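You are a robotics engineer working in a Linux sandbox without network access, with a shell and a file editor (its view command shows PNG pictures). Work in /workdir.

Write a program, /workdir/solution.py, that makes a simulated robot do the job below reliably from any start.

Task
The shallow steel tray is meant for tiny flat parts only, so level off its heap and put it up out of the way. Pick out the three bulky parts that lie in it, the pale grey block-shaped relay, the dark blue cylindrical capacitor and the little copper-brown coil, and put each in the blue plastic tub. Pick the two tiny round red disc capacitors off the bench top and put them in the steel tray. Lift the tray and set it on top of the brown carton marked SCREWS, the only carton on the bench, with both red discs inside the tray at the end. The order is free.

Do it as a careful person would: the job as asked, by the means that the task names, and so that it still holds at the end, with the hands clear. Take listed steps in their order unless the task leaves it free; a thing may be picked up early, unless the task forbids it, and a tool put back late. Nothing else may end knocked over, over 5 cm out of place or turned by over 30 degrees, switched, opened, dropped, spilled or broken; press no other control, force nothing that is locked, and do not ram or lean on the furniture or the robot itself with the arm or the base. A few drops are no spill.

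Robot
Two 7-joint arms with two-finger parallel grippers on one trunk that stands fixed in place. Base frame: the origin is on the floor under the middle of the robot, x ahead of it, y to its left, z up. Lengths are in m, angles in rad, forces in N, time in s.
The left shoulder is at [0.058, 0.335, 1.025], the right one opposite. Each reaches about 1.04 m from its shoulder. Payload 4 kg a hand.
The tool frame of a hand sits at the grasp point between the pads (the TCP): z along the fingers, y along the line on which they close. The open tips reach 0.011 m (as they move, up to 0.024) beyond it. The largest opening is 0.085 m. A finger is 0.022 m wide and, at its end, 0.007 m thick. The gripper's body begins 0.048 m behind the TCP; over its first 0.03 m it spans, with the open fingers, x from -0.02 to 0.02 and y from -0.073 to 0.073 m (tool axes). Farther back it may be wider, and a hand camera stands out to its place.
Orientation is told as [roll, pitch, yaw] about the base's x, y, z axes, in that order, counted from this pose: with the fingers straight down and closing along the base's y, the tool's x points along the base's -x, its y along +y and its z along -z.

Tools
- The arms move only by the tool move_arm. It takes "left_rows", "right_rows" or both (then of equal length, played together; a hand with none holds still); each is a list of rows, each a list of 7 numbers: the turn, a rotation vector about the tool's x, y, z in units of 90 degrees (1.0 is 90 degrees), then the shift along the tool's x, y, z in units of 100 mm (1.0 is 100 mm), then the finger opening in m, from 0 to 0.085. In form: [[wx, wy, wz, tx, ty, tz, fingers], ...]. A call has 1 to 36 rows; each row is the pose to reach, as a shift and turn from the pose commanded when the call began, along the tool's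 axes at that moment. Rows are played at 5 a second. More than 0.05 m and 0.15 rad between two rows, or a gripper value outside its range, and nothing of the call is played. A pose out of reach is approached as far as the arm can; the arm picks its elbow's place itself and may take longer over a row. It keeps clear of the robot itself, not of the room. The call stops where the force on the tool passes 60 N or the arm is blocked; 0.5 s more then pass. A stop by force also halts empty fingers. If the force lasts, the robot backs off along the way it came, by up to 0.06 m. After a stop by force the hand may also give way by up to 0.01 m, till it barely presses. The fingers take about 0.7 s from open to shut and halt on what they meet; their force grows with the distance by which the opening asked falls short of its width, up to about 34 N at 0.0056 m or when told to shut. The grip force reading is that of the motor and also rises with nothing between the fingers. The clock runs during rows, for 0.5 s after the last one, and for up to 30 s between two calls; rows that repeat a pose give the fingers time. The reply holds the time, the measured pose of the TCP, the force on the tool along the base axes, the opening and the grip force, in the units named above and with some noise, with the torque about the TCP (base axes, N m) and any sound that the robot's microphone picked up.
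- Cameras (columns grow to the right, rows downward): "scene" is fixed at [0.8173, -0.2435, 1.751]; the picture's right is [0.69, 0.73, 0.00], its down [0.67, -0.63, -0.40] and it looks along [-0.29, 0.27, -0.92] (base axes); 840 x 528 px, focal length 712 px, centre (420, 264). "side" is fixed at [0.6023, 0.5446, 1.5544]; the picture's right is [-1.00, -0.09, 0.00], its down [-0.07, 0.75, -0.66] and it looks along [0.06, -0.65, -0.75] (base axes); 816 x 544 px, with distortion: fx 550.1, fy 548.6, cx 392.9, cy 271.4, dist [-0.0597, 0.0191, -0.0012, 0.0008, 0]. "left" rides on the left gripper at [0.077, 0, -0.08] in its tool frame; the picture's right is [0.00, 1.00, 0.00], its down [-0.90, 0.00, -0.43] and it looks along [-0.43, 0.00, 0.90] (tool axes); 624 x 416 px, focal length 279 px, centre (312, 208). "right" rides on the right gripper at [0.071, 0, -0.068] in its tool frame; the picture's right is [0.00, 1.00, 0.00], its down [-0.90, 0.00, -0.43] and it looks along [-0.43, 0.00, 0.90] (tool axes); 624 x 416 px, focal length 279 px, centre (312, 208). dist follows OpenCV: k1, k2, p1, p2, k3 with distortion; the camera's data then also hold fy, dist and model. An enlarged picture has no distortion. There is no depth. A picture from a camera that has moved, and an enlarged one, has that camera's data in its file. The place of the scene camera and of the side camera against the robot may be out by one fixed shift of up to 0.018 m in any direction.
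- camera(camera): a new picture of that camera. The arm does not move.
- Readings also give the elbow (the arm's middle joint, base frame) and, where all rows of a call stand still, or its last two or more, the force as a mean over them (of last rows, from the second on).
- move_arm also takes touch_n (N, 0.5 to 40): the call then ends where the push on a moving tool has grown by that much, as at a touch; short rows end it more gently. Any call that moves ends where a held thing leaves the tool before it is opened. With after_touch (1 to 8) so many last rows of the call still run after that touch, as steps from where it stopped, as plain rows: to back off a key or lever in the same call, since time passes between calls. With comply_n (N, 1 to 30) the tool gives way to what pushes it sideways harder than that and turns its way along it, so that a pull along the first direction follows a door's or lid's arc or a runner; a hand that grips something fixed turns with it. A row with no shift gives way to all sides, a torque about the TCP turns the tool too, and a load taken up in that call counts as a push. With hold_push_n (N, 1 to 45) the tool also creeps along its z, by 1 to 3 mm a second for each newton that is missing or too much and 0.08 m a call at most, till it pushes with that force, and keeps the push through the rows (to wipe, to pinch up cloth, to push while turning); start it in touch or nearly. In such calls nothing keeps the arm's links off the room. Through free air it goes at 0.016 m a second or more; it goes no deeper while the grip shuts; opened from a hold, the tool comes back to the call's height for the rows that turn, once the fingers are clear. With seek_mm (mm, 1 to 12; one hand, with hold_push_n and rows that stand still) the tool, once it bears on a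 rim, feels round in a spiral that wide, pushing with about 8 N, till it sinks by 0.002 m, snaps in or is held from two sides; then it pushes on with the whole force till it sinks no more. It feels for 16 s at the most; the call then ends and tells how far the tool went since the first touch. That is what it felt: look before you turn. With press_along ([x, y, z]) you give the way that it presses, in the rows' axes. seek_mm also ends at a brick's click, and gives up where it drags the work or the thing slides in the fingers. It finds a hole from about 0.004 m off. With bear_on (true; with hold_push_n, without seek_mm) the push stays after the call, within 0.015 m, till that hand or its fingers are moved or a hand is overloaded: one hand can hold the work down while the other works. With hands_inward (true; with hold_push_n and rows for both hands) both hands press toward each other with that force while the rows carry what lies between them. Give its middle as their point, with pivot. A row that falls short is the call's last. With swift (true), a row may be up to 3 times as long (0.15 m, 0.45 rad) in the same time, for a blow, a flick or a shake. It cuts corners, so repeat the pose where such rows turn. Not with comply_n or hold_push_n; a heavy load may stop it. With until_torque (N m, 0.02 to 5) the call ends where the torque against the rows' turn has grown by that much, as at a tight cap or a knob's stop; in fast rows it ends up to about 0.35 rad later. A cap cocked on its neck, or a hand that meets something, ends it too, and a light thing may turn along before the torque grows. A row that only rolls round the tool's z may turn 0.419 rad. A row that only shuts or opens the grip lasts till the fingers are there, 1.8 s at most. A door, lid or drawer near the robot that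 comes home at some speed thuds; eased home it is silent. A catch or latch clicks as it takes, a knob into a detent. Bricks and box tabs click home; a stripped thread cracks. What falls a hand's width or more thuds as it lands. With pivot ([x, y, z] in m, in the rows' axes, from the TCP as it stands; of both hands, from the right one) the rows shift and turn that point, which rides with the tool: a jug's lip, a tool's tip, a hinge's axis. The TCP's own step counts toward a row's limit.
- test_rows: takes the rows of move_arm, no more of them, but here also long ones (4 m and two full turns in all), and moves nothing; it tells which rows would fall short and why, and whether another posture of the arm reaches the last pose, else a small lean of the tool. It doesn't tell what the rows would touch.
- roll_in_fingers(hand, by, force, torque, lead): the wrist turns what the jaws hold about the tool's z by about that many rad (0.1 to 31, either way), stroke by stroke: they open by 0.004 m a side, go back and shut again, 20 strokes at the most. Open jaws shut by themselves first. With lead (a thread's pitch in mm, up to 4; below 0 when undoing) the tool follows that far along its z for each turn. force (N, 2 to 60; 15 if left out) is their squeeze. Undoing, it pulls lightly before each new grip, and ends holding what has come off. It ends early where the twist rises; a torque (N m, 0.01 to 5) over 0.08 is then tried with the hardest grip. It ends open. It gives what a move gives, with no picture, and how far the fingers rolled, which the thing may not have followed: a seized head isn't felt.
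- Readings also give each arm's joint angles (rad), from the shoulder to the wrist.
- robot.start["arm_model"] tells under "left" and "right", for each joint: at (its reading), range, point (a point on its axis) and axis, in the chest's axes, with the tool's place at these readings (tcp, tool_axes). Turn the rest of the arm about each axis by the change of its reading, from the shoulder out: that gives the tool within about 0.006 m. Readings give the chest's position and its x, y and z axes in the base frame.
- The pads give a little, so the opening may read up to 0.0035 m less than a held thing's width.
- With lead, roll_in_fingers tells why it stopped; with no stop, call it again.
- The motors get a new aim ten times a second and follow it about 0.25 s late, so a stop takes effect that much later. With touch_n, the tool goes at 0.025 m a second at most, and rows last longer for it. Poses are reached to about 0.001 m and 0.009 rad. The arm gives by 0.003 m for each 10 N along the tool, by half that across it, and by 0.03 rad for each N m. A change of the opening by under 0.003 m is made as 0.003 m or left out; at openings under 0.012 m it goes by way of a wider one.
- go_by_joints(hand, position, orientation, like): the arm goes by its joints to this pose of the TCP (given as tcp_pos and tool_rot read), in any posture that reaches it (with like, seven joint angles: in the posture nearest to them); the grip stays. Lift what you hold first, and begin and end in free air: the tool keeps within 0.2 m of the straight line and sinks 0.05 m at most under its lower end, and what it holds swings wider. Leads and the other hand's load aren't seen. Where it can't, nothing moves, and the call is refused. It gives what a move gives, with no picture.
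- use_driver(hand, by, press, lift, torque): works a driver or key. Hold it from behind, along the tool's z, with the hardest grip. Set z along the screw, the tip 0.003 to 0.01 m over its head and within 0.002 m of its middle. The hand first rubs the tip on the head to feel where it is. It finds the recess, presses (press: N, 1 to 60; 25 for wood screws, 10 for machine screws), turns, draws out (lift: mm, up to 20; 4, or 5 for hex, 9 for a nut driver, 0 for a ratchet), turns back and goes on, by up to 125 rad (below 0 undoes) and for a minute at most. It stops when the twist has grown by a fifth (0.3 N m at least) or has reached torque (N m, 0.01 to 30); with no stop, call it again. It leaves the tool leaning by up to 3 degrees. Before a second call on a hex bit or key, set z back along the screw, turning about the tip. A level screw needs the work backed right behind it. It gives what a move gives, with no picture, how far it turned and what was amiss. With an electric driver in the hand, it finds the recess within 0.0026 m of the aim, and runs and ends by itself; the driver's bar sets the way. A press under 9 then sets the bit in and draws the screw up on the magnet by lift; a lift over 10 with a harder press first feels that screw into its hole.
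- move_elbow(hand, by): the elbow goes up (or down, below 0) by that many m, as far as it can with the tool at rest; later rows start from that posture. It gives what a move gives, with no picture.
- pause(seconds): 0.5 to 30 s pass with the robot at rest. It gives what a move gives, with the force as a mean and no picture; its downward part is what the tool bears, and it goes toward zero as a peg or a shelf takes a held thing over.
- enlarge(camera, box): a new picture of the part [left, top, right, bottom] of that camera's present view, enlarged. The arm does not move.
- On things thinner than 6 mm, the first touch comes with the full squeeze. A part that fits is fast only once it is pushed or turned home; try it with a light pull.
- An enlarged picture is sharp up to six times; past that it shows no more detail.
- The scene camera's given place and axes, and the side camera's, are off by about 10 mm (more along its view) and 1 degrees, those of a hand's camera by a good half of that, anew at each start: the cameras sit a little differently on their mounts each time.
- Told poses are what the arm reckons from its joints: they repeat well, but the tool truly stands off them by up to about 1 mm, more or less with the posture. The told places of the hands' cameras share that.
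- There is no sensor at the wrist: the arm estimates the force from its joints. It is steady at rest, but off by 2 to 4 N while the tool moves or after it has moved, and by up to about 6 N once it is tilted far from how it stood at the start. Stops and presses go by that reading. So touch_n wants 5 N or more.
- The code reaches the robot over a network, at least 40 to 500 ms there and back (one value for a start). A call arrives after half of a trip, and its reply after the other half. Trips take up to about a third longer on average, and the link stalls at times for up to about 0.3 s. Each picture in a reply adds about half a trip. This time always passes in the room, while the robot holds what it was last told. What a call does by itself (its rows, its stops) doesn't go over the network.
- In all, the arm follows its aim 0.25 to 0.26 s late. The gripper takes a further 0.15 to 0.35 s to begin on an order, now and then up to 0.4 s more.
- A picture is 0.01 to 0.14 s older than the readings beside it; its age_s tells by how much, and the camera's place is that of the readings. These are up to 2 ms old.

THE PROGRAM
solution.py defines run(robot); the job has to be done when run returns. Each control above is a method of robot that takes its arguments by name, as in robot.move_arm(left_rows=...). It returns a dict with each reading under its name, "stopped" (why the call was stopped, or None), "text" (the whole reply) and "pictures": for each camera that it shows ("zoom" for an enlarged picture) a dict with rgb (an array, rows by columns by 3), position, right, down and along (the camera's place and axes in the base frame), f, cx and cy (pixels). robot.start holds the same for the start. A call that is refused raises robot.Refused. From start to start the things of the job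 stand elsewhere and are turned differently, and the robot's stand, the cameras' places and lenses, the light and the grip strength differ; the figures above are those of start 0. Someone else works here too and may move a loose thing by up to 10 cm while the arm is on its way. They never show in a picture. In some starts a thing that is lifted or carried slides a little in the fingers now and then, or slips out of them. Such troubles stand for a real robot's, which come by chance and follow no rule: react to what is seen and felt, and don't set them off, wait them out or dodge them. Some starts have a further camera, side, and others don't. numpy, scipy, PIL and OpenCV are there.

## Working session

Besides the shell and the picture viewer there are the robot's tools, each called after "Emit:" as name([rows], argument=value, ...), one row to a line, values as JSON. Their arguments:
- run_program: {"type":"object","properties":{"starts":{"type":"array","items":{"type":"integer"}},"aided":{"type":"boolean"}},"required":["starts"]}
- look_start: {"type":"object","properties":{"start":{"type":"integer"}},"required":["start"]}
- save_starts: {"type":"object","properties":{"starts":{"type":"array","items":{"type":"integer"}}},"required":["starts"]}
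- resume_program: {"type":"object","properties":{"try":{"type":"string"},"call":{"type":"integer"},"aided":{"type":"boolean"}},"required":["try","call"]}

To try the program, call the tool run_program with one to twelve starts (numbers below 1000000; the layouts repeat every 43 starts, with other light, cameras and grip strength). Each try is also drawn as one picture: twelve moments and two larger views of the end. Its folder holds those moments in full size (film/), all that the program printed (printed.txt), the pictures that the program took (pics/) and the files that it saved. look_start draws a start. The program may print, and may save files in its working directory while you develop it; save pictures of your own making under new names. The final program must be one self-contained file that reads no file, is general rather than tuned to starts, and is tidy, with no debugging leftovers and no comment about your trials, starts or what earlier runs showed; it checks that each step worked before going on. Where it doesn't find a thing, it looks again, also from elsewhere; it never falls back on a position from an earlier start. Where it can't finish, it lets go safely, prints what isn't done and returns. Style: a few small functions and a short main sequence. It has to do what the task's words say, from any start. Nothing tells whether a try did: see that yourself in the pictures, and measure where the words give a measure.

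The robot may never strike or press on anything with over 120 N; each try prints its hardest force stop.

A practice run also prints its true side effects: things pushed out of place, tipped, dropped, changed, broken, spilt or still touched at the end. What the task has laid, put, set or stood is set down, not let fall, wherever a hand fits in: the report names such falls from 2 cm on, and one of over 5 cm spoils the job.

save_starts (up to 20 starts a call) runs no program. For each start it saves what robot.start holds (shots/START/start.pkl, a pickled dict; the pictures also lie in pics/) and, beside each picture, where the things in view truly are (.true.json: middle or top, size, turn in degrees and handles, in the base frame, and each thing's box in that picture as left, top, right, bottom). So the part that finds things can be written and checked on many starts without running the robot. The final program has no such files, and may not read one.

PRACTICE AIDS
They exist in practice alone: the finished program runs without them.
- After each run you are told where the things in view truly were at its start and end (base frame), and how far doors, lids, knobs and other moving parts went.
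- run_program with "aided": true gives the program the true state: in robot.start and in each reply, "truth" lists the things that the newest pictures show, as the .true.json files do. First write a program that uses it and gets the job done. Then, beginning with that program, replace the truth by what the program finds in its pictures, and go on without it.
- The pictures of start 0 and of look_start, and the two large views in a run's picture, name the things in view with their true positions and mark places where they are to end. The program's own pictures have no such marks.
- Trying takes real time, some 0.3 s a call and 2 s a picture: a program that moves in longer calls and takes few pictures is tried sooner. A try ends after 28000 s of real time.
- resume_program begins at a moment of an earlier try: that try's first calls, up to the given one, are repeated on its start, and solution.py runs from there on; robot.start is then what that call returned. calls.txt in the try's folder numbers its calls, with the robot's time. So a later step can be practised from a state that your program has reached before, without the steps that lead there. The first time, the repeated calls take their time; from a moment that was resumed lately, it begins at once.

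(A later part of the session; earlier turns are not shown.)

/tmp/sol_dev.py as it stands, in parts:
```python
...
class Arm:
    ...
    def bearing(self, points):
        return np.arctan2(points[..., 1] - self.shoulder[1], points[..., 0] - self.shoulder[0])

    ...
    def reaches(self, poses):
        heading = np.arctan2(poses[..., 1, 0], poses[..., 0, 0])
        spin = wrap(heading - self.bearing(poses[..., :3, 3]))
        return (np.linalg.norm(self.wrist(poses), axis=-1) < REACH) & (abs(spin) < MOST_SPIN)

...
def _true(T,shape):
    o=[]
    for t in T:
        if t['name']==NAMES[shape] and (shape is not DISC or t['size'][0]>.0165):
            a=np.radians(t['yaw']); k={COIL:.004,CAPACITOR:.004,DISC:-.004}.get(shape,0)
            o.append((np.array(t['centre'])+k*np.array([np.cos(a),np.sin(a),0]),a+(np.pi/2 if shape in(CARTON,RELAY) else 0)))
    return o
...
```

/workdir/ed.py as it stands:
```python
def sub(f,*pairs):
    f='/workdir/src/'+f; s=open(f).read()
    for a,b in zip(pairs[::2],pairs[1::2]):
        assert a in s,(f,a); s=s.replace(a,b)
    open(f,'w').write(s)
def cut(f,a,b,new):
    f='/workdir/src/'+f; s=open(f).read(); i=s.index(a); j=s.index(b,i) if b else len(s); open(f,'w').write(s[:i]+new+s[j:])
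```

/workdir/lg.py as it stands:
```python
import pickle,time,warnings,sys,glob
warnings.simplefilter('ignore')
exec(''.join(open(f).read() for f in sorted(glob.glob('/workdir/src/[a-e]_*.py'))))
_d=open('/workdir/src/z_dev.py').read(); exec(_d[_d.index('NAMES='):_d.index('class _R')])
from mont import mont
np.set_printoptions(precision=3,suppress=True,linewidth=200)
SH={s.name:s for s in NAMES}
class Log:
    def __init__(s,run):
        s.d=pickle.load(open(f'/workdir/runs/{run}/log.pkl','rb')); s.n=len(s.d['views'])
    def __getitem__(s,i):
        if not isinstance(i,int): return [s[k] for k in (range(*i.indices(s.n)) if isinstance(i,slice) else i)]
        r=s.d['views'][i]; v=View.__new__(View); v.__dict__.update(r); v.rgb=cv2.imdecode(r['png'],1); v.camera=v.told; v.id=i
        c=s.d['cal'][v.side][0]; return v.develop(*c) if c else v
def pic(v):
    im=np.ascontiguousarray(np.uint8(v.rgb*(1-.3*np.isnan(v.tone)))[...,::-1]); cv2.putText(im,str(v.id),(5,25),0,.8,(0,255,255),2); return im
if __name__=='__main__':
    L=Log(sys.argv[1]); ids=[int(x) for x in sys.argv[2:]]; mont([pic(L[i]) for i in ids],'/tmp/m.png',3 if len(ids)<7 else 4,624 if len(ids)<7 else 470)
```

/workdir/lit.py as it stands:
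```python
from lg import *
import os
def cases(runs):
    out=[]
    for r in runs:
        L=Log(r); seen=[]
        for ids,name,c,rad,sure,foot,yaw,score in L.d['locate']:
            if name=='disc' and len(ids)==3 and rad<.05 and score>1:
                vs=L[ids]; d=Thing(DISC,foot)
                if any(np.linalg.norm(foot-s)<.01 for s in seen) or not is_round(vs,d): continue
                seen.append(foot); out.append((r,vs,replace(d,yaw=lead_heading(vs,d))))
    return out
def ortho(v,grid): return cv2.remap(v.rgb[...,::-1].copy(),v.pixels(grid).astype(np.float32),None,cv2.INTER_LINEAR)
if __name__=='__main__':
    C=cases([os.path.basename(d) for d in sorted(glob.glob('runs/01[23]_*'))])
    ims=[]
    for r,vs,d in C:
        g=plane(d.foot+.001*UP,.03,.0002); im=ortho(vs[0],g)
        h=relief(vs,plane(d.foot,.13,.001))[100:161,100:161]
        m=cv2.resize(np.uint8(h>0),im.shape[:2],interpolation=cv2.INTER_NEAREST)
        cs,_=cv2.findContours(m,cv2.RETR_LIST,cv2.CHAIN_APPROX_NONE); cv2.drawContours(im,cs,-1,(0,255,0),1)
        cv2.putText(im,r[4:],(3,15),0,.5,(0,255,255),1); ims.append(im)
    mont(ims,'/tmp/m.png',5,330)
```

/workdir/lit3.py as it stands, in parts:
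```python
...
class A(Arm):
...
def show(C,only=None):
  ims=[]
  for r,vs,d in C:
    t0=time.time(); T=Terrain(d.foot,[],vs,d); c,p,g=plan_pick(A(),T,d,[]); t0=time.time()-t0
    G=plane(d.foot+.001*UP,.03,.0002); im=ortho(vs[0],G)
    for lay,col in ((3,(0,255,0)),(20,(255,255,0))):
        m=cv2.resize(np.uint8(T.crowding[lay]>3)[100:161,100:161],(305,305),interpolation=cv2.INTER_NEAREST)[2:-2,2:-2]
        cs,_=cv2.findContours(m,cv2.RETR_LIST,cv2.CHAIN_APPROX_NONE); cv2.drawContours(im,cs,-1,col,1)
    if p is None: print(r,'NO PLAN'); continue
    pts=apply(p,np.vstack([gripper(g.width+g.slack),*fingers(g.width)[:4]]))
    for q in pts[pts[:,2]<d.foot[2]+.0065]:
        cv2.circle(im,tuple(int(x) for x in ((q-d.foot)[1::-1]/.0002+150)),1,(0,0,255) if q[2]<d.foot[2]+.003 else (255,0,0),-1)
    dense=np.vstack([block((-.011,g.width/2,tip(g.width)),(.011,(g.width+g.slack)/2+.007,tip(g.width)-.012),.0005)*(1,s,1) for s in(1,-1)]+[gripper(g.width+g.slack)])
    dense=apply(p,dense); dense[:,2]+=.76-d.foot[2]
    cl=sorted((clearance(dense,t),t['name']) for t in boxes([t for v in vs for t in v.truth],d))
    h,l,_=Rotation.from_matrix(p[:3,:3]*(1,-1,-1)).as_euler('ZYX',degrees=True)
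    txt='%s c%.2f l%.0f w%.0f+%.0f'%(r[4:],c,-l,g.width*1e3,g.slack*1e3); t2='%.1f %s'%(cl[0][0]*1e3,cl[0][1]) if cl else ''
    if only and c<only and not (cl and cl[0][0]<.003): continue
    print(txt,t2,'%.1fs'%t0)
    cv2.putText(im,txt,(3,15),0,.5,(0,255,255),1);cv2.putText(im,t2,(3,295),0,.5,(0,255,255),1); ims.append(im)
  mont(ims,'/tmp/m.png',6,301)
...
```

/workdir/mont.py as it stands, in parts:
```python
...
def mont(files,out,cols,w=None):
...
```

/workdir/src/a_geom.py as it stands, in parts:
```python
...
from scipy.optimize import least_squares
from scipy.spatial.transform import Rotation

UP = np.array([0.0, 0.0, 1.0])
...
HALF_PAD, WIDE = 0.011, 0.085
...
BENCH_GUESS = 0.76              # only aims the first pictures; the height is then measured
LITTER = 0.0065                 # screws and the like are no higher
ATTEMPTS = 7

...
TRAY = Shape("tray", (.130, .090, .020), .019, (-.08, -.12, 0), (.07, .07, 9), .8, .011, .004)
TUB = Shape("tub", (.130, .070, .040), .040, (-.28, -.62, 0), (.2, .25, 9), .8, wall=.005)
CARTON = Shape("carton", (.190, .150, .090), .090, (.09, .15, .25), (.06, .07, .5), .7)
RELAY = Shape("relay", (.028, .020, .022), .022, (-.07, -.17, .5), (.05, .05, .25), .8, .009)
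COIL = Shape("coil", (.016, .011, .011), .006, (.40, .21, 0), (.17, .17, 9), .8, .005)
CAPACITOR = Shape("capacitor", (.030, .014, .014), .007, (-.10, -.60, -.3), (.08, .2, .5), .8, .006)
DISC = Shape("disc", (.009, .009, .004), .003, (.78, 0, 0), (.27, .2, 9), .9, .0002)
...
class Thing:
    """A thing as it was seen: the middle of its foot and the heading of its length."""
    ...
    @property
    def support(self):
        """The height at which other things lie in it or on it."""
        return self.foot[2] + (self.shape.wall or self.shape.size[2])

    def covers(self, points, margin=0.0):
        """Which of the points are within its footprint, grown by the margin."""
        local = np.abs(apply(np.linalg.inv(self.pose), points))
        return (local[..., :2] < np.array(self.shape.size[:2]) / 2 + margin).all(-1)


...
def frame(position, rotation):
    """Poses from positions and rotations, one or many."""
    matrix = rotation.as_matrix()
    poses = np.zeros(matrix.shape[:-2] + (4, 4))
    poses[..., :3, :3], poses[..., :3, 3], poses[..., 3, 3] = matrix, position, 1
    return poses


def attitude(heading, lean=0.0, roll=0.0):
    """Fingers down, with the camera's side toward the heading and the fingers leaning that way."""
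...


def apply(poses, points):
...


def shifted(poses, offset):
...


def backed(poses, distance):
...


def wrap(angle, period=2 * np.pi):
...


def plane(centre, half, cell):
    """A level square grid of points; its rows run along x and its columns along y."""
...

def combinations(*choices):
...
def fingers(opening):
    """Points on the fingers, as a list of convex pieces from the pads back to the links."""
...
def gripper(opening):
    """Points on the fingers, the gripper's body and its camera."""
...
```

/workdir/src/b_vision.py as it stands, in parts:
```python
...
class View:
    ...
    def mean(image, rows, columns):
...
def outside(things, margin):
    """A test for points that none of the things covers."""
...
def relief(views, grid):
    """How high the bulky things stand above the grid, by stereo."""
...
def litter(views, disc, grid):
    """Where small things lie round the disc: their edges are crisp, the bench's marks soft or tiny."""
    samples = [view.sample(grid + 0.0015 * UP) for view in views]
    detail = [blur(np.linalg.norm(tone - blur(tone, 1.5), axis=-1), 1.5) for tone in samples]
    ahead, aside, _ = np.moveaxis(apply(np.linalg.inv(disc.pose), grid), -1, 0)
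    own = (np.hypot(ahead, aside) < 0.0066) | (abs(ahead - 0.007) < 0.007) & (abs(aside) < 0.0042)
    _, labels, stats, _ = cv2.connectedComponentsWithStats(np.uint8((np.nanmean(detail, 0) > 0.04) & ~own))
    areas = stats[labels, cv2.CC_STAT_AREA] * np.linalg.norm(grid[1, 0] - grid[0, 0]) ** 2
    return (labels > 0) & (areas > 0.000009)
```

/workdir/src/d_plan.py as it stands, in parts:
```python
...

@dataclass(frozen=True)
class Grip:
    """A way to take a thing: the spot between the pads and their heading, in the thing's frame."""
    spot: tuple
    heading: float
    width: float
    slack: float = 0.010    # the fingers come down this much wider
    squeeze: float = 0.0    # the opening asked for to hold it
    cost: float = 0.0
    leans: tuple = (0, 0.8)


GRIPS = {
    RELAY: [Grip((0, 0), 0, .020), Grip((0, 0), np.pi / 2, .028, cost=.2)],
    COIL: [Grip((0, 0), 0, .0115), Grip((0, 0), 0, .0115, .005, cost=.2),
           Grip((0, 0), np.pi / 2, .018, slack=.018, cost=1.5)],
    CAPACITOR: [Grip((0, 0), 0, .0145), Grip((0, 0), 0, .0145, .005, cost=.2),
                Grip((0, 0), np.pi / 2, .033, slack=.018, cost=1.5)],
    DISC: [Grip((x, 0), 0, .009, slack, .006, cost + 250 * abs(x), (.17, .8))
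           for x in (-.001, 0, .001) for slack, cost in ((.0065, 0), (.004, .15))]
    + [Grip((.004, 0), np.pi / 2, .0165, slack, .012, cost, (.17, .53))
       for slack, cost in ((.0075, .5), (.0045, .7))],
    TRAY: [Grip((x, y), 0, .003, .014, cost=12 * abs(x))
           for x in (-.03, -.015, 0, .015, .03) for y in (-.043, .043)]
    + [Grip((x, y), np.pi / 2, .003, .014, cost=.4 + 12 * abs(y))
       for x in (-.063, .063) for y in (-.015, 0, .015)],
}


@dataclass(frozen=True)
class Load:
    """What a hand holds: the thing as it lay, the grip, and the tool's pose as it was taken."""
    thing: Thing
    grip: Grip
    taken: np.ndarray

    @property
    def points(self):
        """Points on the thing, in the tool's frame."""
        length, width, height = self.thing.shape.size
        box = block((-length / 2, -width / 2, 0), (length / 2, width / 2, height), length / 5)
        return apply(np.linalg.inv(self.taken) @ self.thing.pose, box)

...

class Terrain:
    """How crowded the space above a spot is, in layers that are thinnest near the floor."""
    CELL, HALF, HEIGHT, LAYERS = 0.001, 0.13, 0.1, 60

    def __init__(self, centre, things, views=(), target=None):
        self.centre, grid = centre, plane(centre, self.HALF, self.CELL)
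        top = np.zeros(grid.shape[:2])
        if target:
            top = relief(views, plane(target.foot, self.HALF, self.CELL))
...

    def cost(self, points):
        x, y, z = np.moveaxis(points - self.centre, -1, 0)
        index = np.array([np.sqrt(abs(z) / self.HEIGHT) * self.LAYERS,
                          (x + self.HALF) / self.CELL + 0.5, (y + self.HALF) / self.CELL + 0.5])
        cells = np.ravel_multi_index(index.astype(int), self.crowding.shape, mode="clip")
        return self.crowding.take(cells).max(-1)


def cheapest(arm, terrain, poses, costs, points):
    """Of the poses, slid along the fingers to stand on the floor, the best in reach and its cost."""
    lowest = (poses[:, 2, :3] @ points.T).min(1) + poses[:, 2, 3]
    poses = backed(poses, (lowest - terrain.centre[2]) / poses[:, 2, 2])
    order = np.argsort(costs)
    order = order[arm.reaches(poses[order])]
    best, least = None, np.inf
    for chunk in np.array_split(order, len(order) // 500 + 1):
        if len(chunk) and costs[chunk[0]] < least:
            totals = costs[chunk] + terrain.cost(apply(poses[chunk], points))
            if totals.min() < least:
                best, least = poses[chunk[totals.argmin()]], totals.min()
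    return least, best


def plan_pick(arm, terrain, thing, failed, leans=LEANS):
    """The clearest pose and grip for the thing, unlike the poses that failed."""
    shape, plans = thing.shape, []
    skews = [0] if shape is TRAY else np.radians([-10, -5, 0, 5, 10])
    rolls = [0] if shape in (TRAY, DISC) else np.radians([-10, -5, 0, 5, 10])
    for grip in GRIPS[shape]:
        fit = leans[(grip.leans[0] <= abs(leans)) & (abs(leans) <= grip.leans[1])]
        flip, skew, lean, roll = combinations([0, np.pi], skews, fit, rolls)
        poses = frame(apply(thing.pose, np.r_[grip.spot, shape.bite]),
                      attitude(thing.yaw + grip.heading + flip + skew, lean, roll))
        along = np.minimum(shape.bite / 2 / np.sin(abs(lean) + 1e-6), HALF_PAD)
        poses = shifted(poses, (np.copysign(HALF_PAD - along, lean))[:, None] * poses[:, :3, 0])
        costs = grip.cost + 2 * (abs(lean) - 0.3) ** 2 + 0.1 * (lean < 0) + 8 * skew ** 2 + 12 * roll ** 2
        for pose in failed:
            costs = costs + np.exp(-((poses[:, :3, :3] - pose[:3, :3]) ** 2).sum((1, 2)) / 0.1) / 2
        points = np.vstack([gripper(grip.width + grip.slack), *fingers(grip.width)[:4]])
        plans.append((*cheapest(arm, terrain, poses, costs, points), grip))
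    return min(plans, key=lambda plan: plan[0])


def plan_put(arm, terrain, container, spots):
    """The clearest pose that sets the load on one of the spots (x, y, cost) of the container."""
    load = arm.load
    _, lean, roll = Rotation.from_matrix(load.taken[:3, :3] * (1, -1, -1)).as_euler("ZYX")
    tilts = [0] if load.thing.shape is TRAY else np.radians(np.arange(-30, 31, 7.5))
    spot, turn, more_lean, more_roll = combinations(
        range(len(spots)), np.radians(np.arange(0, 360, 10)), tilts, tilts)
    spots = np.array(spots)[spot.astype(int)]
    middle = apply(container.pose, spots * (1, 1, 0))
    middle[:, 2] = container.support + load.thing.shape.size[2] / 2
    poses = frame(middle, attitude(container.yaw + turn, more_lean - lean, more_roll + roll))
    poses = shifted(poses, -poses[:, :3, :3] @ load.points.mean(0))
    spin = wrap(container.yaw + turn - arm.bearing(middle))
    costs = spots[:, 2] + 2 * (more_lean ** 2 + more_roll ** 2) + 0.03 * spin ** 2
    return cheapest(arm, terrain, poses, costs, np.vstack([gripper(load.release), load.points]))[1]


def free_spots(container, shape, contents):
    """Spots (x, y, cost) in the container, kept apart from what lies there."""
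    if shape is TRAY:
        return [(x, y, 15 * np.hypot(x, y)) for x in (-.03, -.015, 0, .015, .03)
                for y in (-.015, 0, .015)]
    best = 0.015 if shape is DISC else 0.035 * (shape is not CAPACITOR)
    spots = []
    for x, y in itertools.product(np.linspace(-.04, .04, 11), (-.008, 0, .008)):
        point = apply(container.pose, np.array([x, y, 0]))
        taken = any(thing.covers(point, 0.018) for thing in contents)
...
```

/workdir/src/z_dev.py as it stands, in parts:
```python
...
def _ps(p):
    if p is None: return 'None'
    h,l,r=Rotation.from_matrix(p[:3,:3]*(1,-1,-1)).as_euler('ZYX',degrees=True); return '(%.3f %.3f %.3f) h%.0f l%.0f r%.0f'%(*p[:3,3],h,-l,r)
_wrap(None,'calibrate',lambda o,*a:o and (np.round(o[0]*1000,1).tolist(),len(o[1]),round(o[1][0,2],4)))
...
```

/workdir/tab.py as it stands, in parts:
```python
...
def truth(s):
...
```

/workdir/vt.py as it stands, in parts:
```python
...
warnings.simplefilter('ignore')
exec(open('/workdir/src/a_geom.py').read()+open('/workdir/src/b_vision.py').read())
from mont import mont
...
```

View /tmp/m.png

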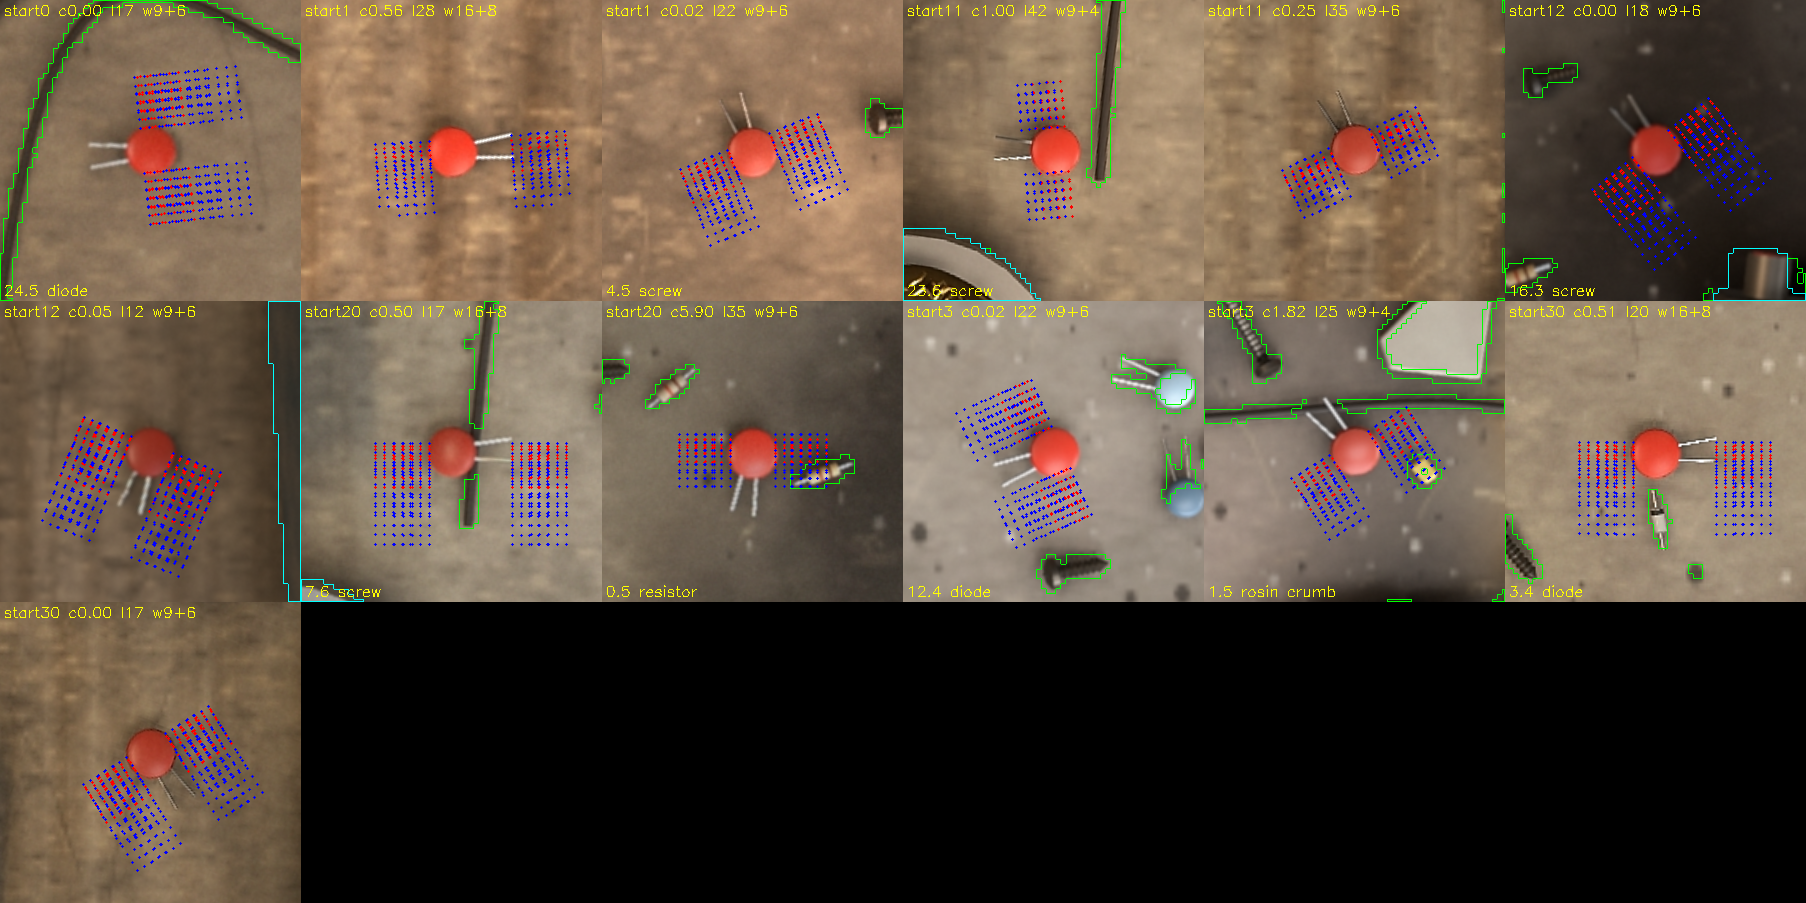

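```bash
cd /workdir && python3 - <<'E'
from ed import *
cut('d_plan.py','class Terrain','    def cost','''def distance_to(mask, cell):
    return cv2.distanceTransform(np.uint8(~mask), cv2.DIST_L2, 5) * cell


class Terrain:
    """How crowded the space above a spot is, in layers that are thinnest near the floor."""
    CELL, HALF, HEIGHT, LAYERS = 0.001, 0.13, 0.1, 60

    def __init__(self, centre, things, views=(), target=None):
        self.centre, grid = centre, plane(centre, self.HALF, self.CELL)
        top, gap = np.zeros(grid.shape[:2]), 1.0
        if target:
            top = relief(views, plane(target.foot, self.HALF, self.CELL)) + target.foot[2]
            top[target.covers(grid, 0.006 if target.shape.bulky else 0.002)] = 0
        if target and target.shape is DISC:
            fine = plane(target.foot, self.HALF, self.CELL / 3)
            gap = distance_to(litter(views, target, fine), self.CELL / 3)[::3, ::3]
        for thing in sorted(things, key=lambda thing: thing.foot[2]):
            top[thing.covers(grid)] = thing.foot[2] + thing.shape.size[2]
            top[thing.covers(grid, -thing.shape.wall)] = thing.support
        self.crowding = np.zeros((self.LAYERS + 1, *top.shape))
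        for layer in range(self.LAYERS):
            height = self.HEIGHT * (layer / self.LAYERS) ** 2
            solid = top > centre[2] + max(height, 0.002)
            room = distance_to(solid, self.CELL) - distance_to(~solid, self.CELL)
            self.crowding[layer] = 3 * (1 - room / (0.0045 + height / 20)).clip(0, 3) ** 2
            for litter_height, weight in ((THIN_LITTER, 4), (LITTER, 0.5)):
                room = np.hypot(gap, max(height - litter_height, 0))
                self.crowding[layer] += weight * (1 - room / 0.003).clip(0) ** 2

''')
sub('a_geom.py',"LITTER = 0.0065                 # screws and the like are no higher\n","THIN_LITTER, LITTER = 0.0025, 0.0065    # the heights of resistors and wires, and of screws\n")
sub('b_vision.py',"    return (labels > 0) & (areas > 0.000009)","    return cv2.erode(np.uint8((labels > 0) & (areas > 0.000009)), np.ones((3, 3))) > 0")
sub('d_plan.py',"skews = [0] if shape is TRAY else np.radians([-10, -5, 0, 5, 10])","skews = [0] if shape is TRAY else np.radians(np.arange(-15, 16, 5))")
E
sed -i 's/((3,(0,255,0)),(20,(255,255,0)))/((3,(0,255,0)),(22,(255,255,0)))/' lit3.py; python3 lit3.py 0.3 012 013
```

```text
start1 c0.56 l28 w16+8  0.6s
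start11 c0.92 l42 w9+4 23.6 screw 0.6s
start20 c0.50 l17 w16+8 7.6 screw 0.6s
start20 c3.34 l42 w9+4 2.1 resistor 0.6s
start3 c1.81 l30 w16+8 0.6 long screw 0.7s
start30 c0.51 l17 w16+8 3.3 diode 0.7s
```

View /tmp/m.png

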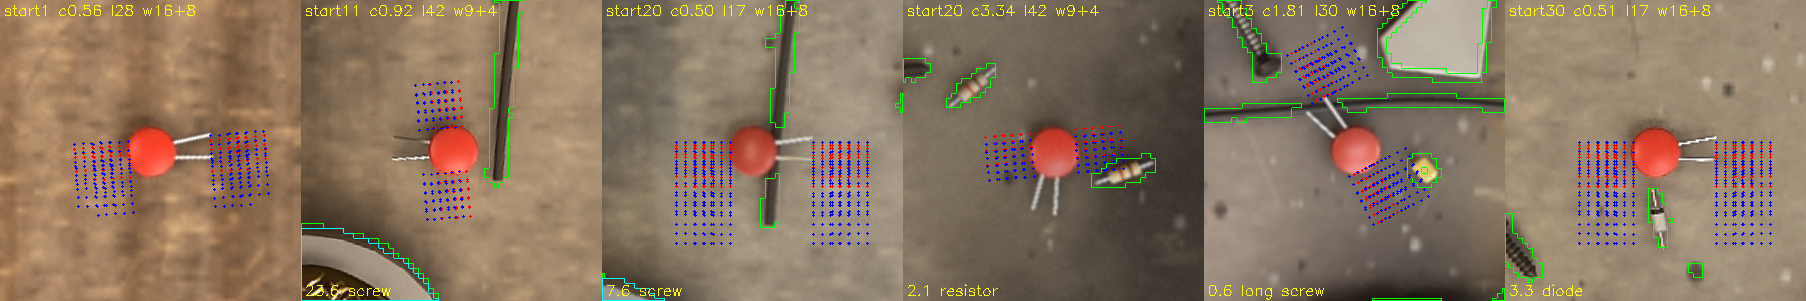

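```bash
cd /workdir && python3 - <<'E'
from ed import *
cut('d_plan.py','LEANS =','@dataclass(frozen=True)\nclass Load','''@dataclass(frozen=True)
class Grip:
    """A way to take a thing: the spot between the pads and their heading, in the thing's frame."""
    spot: tuple
    heading: float
    width: float
    slack: float = 0.010    # the fingers come down this much wider
    squeeze: float = 0.0    # the opening asked for to hold it
    cost: float = 0.0
    leans: tuple = (0, 45)  # least and most lean, most skew and most roll, in degrees
    skew: int = 10
    roll: int = 10

    def tilts(self):
        """Every allowed flip, skew, lean and roll of the hand."""
        leans = np.arange(self.leans[0], self.leans[1] + 1, 2.5)
        return np.radians(combinations((0, 180), range(-self.skew, self.skew + 1, 5),
                                       {*leans, *-leans}, range(-self.roll, self.roll + 1, 5)))


ENDWISE = np.pi / 2
GRIPS = {
    RELAY: [Grip((0, 0), 0, .020), Grip((0, 0), ENDWISE, .028, cost=.2)],
    COIL: [Grip((0, 0), 0, .0115), Grip((0, 0), 0, .0115, .005, cost=.2),
           Grip((0, 0), ENDWISE, .018, .018, cost=1.5)],
    CAPACITOR: [Grip((0, 0), 0, .0145), Grip((0, 0), 0, .0145, .005, cost=.2),
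                Grip((0, 0), ENDWISE, .033, .018, cost=1.5)],
    DISC: [Grip((x, 0), 0, .009, slack, .006, cost + 250 * abs(x), (10, 45), skew=15, roll=0)
           for x in (-.001, 0, .001) for slack, cost in ((.0065, 0), (.004, .15))]
    + [Grip((.004, 0), ENDWISE, .0165, slack, .012, cost, (10, 30), skew=5, roll=0)
       for slack, cost in ((.0075, .6), (.0045, .8))],
    TRAY: [Grip((x, y), 0, .003, .014, cost=12 * abs(x), skew=0, roll=0)
           for x in (-.03, -.015, 0, .015, .03) for y in (-.043, .043)]
    + [Grip((x, y), ENDWISE, .003, .014, cost=.4 + 12 * abs(y), skew=0, roll=0)
       for x in (-.063, .063) for y in (-.015, 0, .015)],
}


''')
cut('d_plan.py','def plan_pick','def plan_put','''def plan_pick(arm, terrain, thing, failed, least_lean=0.0):
    """The cost, pose and grip of the clearest way to take the thing, unlike the poses that failed."""
    plans = []
    for grip in GRIPS[thing.shape]:
        flip, skew, lean, roll = grip.tilts()
        poses = frame(apply(thing.pose, np.r_[grip.spot, thing.shape.bite]),
                      attitude(thing.yaw + grip.heading + flip + skew, lean, roll))
        from_corner = np.minimum(thing.shape.bite / 2 / np.sin(abs(lean) + 1e-6), HALF_PAD)
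        poses = shifted(poses, np.copysign(HALF_PAD - from_corner, lean)[:, None] * poses[:, :3, 0])
        costs = (grip.cost + 2 * (abs(lean) - 0.3) ** 2 + 0.1 * (lean < 0) + 10 * skew ** 2
                 + 12 * roll ** 2 + 30 * (least_lean - lean).clip(0) * (least_lean > 0))
        for pose in failed:
            costs += np.exp(-((poses[:, :3, :3] - pose[:3, :3]) ** 2).sum((1, 2)) / 0.1) / 2
        points = np.vstack([gripper(grip.width + grip.slack), *fingers(grip.width)[:4]])
        plans.append((*cheapest(arm, terrain, poses, costs, points), grip))
    return min(plans, key=lambda plan: plan[0])


''')
E
python3 lit3.py 0.3 012 013; python3 - <<'E'
from tab import *
import numpy as np
for s in range(43):
    T={t['name']:t for t in truth(s)}; tr=T['parts tray']; a=np.radians(tr['yaw']); R=np.array([[np.cos(a),np.sin(a)],[-np.sin(a),np.cos(a)]])
    o=[]
    for n in('relay','choke coil','capacitor'):
        if n in T: o.append('%s %d'%((R@(np.array(T[n]['centre'])-tr['centre'])[:2]*1000).round().astype(int).tolist(),(T[n]['yaw']-tr['yaw'])%360))
    tb=T['blue parts tub']; c=T['spares box']
    print(s,*o,'| tray',tr['centre'][:2],int(tr['yaw']),'tub',tb['centre'][:2],int(tb['yaw']),'box',c['centre'][:2],int(c['yaw'])) if s%3==0 else 0
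E
```

```text
start1 c0.66 l28 w16+8  0.7s
start11 c0.93 l42 w9+4 23.6 screw 0.7s
start20 c0.60 l17 w16+8 7.6 screw 0.7s
start20 c3.48 l42 w9+4 2.1 resistor 0.7s
start3 c2.44 l30 w9+4 1.7 rosin crumb 0.7s
start30 c0.61 l17 w16+8 3.3 diode 0.7s
0 [-40, -3] 5 [-4, 2] 5 [38, -1] 95 | tray [0.68, -0.01] 175 tub [0.6, -0.125] -180 box [0.593, -0.305] -83
3 [-40, -3] 5 [-4, 2] 5 [38, -1] 95 | tray [0.68, -0.01] 175 tub [0.708, -0.122] -176 box [0.701, -0.262] -87
6 [-40, -3] 5 [-4, 2] 5 [38, -1] 95 | tray [0.68, 0.04] 175 tub [0.66, -0.068] 2 box [0.724, -0.241] -76
9 [-40, -3] 5 [-4, 2] 5 [38, -1] 95 | tray [0.68, -0.06] 175 tub [0.6, -0.175] 180 box [0.808, -0.298] 95
12 [-40, -3] 5 [-4, 2] 5 [38, -1] 95 | tray [0.68, -0.01] 175 tub [0.797, -0.188] 133 box [0.601, -0.189] -173
15 [-40, -3] 5 [-4, 2] 5 [38, -1] 95 | tray [0.73, -0.01] 175 tub [0.84, -0.175] -150 box [0.64, -0.201] 12
18 [-40, -3] 5 [-4, 2] 5 [38, -1] 95 | tray [0.68, -0.01] 175 tub [0.562, -0.171] 116 box [0.795, -0.217] -105
21 [-40, -3] 5 [-4, 2] 5 [38, -1] 95 | tray [0.68, 0.04] 175 tub [0.568, -0.09] 18 box [0.789, -0.223] -95
24 [-40, -3] 5 [-4, 2] 5 [38, -1] 95 | tray [0.68, -0.06] 175 tub [0.6, -0.175] 180 box [0.574, -0.337] 166
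27 [-40, -3] 5 [-4, 2] 5 [38, -1] 95 | tray [0.68, -0.06] 175 tub [0.6, -0.175] 180 box [0.63, -0.339] -57
30 [-40, -3] 5 [-4, 2] 5 [38, -1] 95 | tray [0.68, 0.04] 175 tub [0.6, -0.075] 180 box [0.779, -0.129] -4
33 [-40, -3] 5 [-4, 2] 5 [38, -1] 95 | tray [0.68, -0.06] 175 tub [0.628, -0.28] -82 box [0.857, -0.301] -90
36 [-40, -3] 5 [-4, 2] 5 [38, -1] 95 | tray [0.73, -0.01] 175 tub [0.84, -0.187] -109 box [0.662, -0.296] 101
39 [-40, -3] 5 [-4, 2] 5 [38, -1] 95 | tray [0.68, 0.04] 175 tub [0.58, -0.107] -50 box [0.824, -0.149] -7
42 [-40, -3] 5 [-4, 2] 5 [38, -1] 95 | tray [0.68, -0.01] 175 tub [0.665, -0.127] 6 box [0.624, -0.294] -103
```

```bash
cd /workdir && python3 - <<'E'
from ed import *
cut('d_plan.py','def plan_put',None,'''def plan_put(arm, terrain, container, spots):
    """The clearest pose that sets the load on one of the spots (x, y, cost) of the container."""
    load = arm.load
    _, lean, roll = Rotation.from_matrix(load.taken[:3, :3] * (1, -1, -1)).as_euler("ZYX")
    tilts = [0] if load.thing.shape is TRAY else [-25, -12, 0, 12, 25]
    heading, more_lean, more_roll = np.radians(combinations(range(0, 360, 10), tilts, tilts))
    heading += container.yaw
    poses = frame(container.floor + load.thing.shape.size[2] / 2 * UP,
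                  attitude(heading, more_lean - lean, more_roll + roll))
    poses = shifted(poses, -poses[:, :3, :3] @ load.points.mean(0))
    costs = 2 * (more_lean ** 2 + more_roll ** 2) + 0.03 * wrap(heading - arm.bearing(container.foot)) ** 2
    poses = np.vstack([shifted(poses, container.pose[:3, :2] @ spot[:2]) for spot in spots])
    costs = np.concatenate([costs + spot[2] for spot in spots])
    return cheapest(arm, terrain, poses, costs, np.vstack([gripper(load.release), load.points]))[1]


def free_spots(container, contents):
    """Spots (x, y, cost) in the container: the tub is filled from one end, the others from the middle."""
    if container.shape is TUB:
        x, y = combinations(np.linspace(-.044, .044, 23), np.linspace(-.016, .016, 5))
        used = sum(apply(np.linalg.inv(container.pose), thing.foot)[0] for thing in contents)
        return np.column_stack([x, y, 8 * (.044 - (x * np.sign(used) if used else abs(x)))])
    x, y = combinations(np.linspace(-.03, .03, 5), (-.015, 0, .015))
    points = apply(container.pose, np.column_stack([x, y, 0 * x]))
    return np.column_stack([x, y, 15 * np.hypot(x, y) + ~outside(contents, 0.018)(points)])
''')
cut('d_plan.py','def cheapest','def plan_pick','''def cheapest(arm, terrain, poses, costs, points):
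    """Of the poses, slid along the fingers to stand on the floor, the best in reach and its cost."""
    corners = points[ConvexHull(points).vertices]
    lowest = (poses[:, 2, :3] @ corners.T).min(1) + poses[:, 2, 3]
    poses = backed(poses, (lowest - terrain.centre[2]) / poses[:, 2, 2])
    order = np.argsort(costs)
    order = order[arm.reaches(poses[order])]
    least, best = np.inf, None
    for chunk in np.array_split(order, len(order) // 500 + 1):
        for some in (points[:0], points[::23], points):
            totals = costs[chunk] + terrain.cost(apply(poses[chunk], some))
            chunk, totals = chunk[totals < least], totals[totals < least]
        if len(chunk):
            least, best = totals.min(), poses[chunk[totals.argmin()]]
    return least, best


''')
sub('d_plan.py',"take(cells).max(-1)","take(cells).max(-1, initial=0)")
sub('a_geom.py',"from scipy.spatial.transform","from scipy.spatial import ConvexHull\nfrom scipy.spatial.transform",
'''    def support(self):
        """The height at which other things lie in it or on it."""
        return self.foot[2] + (self.shape.wall or self.shape.size[2])
''','''    def floor(self):
        """The middle of the surface on which other things lie in it or on it."""
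        return self.foot + (self.shape.wall or self.shape.size[2]) * UP
''')
sub('d_plan.py',"= thing.support","= thing.floor[2]")
E
cat > sim.py <<'E'
from lit3 import *
from tab import truth
def ps(p):
    h,l,r=Rotation.from_matrix(p[:3,:3]*(1,-1,-1)).as_euler('ZYX',degrees=True); return 'l%.0f r%.0f'%(-l,r)
import lg
_c=lg.cheapest; S={}
def ch(*a):
    o=_c(*a); S['c']=o[0]; return o
lg.cheapest=ch
ims=[]
for s in map(int,sys.argv[1:]):
    T=truth(s); th={}
    for sh in (TRAY,TUB,CARTON,RELAY,COIL,CAPACITOR):
        o=lg._true(T,sh)
        if not o: break
        c,a=o[0]; th[sh]=Thing(sh,np.r_[c[:2],.76 if sh.bulky else .764],a)
    else:
      arm=A('right'); fx=[th[k] for k in(TRAY,TUB,CARTON)]; cont=[]; P=[RELAY,COIL,CAPACITOR]; txt=[]; t0=time.time()
      im=np.zeros((90,150,3),np.uint8); box=th[TUB]; toim=lambda p:np.int32(apply(np.linalg.inv(box.pose),p)[:,:2]*1000+(75,45))
      cv2.rectangle(im,(15,15),(135,75),(255,100,0),1)
      for i,sh in enumerate(P):
        c,p,g=plan_pick(arm,Terrain(th[sh].foot,fx+[th[k] for k in P[i+1:]]),th[sh],[])
        arm.load=Load(th[sh],g,backed(p,sh.bite/4))
        q=plan_put(arm,Terrain(box.floor,fx+cont),box,free_spots(box,cont))
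        M=q@np.linalg.inv(arm.load.taken)@th[sh].pose; cen=apply(q,arm.load.points.mean(0))
        t=Thing(sh,np.r_[cen[:2],.765],np.arctan2(M[1,0],M[0,0])); cont.append(t)
        txt.append('%.1f/%.1f t%.0f'%(c,S['c'],np.degrees(np.arccos(min(M[2,2],1)))))
        col=[(255,255,255),(0,128,255),(255,0,128)][i]; cv2.polylines(im,[cv2.convexHull(toim(apply(q,arm.load.points)))],True,col,2)
        for f in fingers(arm.load.release)[:6]: cv2.polylines(im,[cv2.convexHull(toim(apply(q,f)))],True,tuple(x//2 for x in col),1)
      print(s,*txt,'%.1fs'%(time.time()-t0)); cv2.putText(im,str(s),(0,10),0,.4,(0,255,255)); ims.append(im)
mont(ims,'/tmp/m.png',6,300)
E
python3 sim.py $(seq 0 2 42)
```

```text
0 0.2/0.2 t0 0.0/0.4 t0 0.9/1.0 t17 1.0s
2 0.2/0.2 t0 0.0/0.5 t0 0.9/2.1 t28 1.0s
4 0.2/0.2 t0 0.0/0.4 t0 0.9/0.8 t17 1.0s
6 0.2/0.2 t0 0.0/0.4 t0 0.9/0.8 t17 0.9s
8 0.2/0.2 t0 0.0/0.4 t0 0.9/0.8 t12 0.8s
10 0.2/0.2 t0 0.0/0.5 t0 0.9/0.9 t17 0.8s
12 0.2/0.2 t0 0.0/0.5 t0 0.9/1.3 t28 0.8s
14 0.2/0.2 t0 0.0/0.5 t0 0.9/1.1 t12 1.1s
16 0.2/0.2 t0 0.0/0.5 t0 0.9/1.6 t28 1.0s
18 0.2/0.2 t0 0.0/0.5 t0 0.9/0.8 t0 1.0s
20 0.2/0.2 t0 0.0/0.5 t0 1.2/1.9 t34 0.9s
22 0.2/0.2 t0 0.0/0.4 t0 0.9/0.9 t17 1.1s
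24 0.2/0.2 t0 0.0/0.5 t0 0.9/2.1 t28 1.2s
26 0.2/0.2 t0 0.0/0.5 t0 1.1/0.8 t16 1.0s
28 0.2/0.2 t0 0.0/0.4 t0 0.9/0.8 t0 1.0s
30 0.2/0.2 t0 0.0/0.4 t0 0.9/0.8 t0 1.0s
32 0.2/0.2 t0 0.0/0.4 t0 0.9/0.8 t0 1.1s
34 0.2/0.2 t0 0.0/0.5 t0 0.9/1.5 t28 1.3s
36 0.2/0.2 t0 0.0/0.5 t0 1.1/2.6 t35 0.9s
38 0.2/0.2 t0 0.0/0.5 t0 0.9/0.9 t11 0.9s
40 0.2/0.2 t0 0.0/0.4 t0 0.9/1.0 t17 1.0s
42 0.2/0.2 t0 0.0/0.4 t0 0.9/0.9 t17 0.9s
```

View /tmp/m.png

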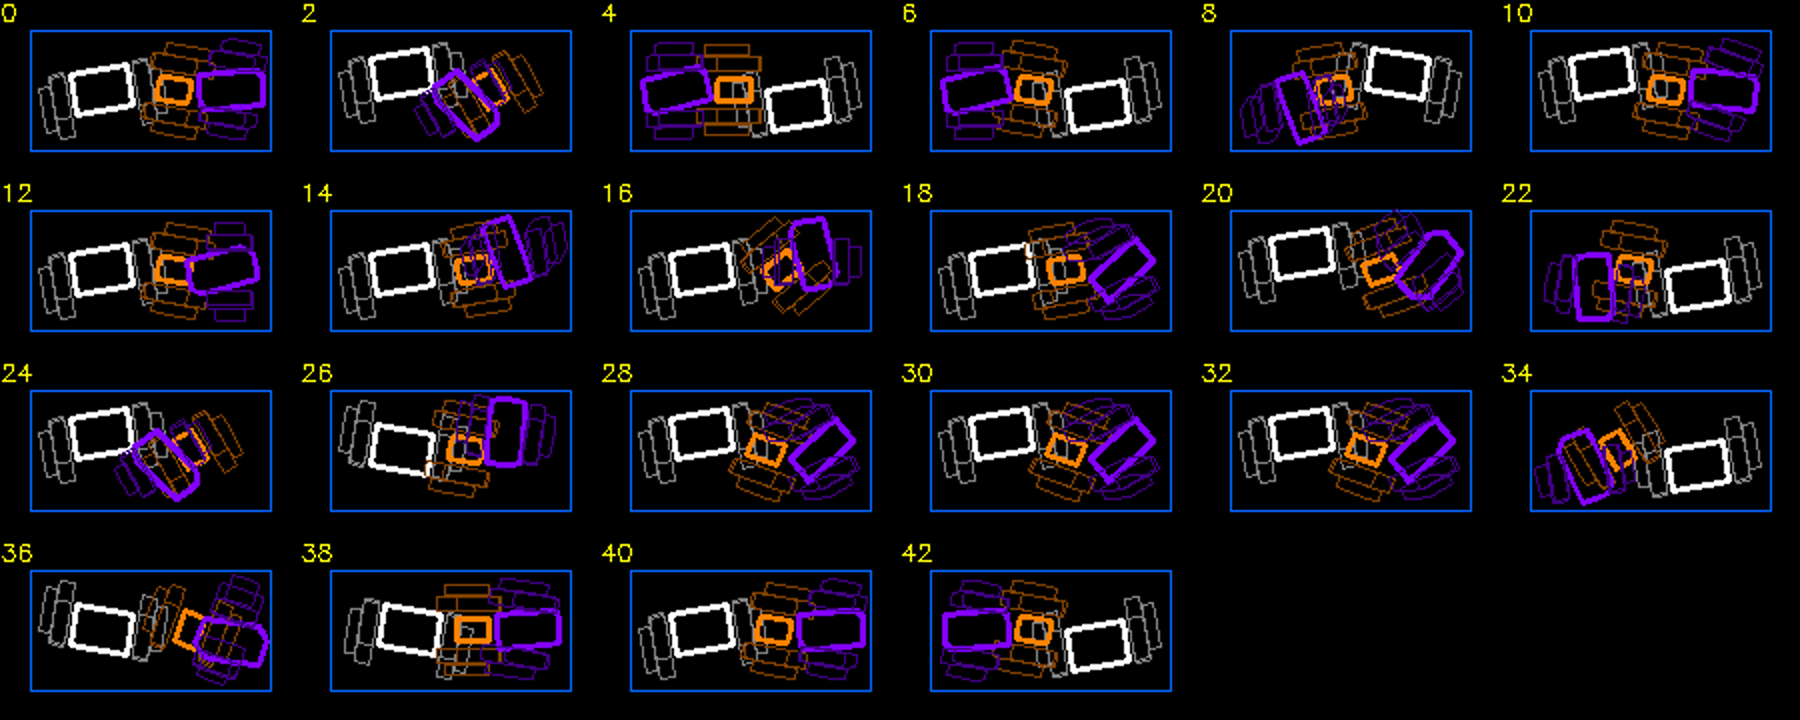

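```bash
cd /workdir && python3 - <<'E'
from ed import *
sub('d_plan.py','''        x, y = combinations(np.linspace(-.044, .044, 23), np.linspace(-.016, .016, 5))
        used = sum(apply(np.linalg.inv(container.pose), thing.foot)[0] for thing in contents)
        return np.column_stack([x, y, 8 * (.044 - (x * np.sign(used) if used else abs(x)))])
''','''        x, y = combinations(np.linspace(-.048, .048, 33), np.linspace(-.012, .012, 5))
        return np.column_stack([x, y, 20 * (.048 - abs(x)) * (len(contents) < 2)])
''',"the tub is filled from one end, the others from the middle","the tub is filled from its ends, others from the middle",
"[-25, -12, 0, 12, 25]","[-20, -10, 0, 10, 20]","height), length / 5)","height), length / 8)")
E
python3 sim.py $(seq 0 2 42) 15 33
```

```text
0 0.2/0.5 t0 0.0/0.2 t10 0.9/0.1 t10 1.5s
2 0.2/0.5 t0 0.0/0.3 t0 0.9/0.2 t14 1.4s
4 0.2/0.5 t0 0.0/0.2 t10 0.9/0.1 t9 1.2s
6 0.2/0.5 t0 0.0/0.2 t10 0.9/0.1 t10 1.2s
8 0.2/0.5 t0 0.0/0.3 t10 0.9/0.1 t9 1.3s
10 0.2/0.5 t0 0.0/0.3 t10 0.9/0.4 t20 1.2s
12 0.2/0.5 t0 0.0/0.2 t10 0.9/0.1 t10 0.9s
14 0.2/0.5 t0 0.0/0.3 t0 0.9/0.4 t22 1.2s
16 0.2/0.5 t0 0.0/0.3 t0 0.9/0.5 t22 1.2s
18 0.2/0.5 t0 0.0/0.2 t0 0.9/0.1 t9 1.2s
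20 0.2/0.5 t0 0.0/0.3 t0 1.2/0.6 t22 1.2s
22 0.2/0.5 t0 0.0/0.2 t10 0.9/0.1 t9 1.1s
24 0.2/0.5 t0 0.0/0.4 t0 0.9/0.5 t22 1.2s
26 0.2/0.5 t0 0.0/0.3 t0 1.1/0.1 t9 1.2s
28 0.2/0.5 t0 0.0/0.2 t10 0.9/0.1 t10 1.1s
30 0.2/0.5 t0 0.0/0.2 t10 0.9/0.1 t10 1.3s
32 0.2/0.5 t0 0.0/0.2 t10 0.9/0.1 t9 1.3s
34 0.2/0.5 t0 0.0/0.4 t10 0.9/0.4 t22 1.3s
36 0.2/0.5 t0 0.0/0.4 t0 1.1/1.9 t21 0.9s
38 0.2/0.6 t10 0.0/0.2 t10 0.9/0.1 t9 1.2s
40 0.2/0.5 t0 0.0/0.2 t10 0.9/0.1 t10 1.2s
42 0.2/0.5 t0 0.0/0.2 t10 0.9/0.1 t9 1.1s
15 0.2/0.6 t10 0.0/0.3 t0 1.1/1.2 t13 1.0s
33 0.2/0.5 t0 0.0/0.2 t0 0.9/0.1 t10 1.1s
```

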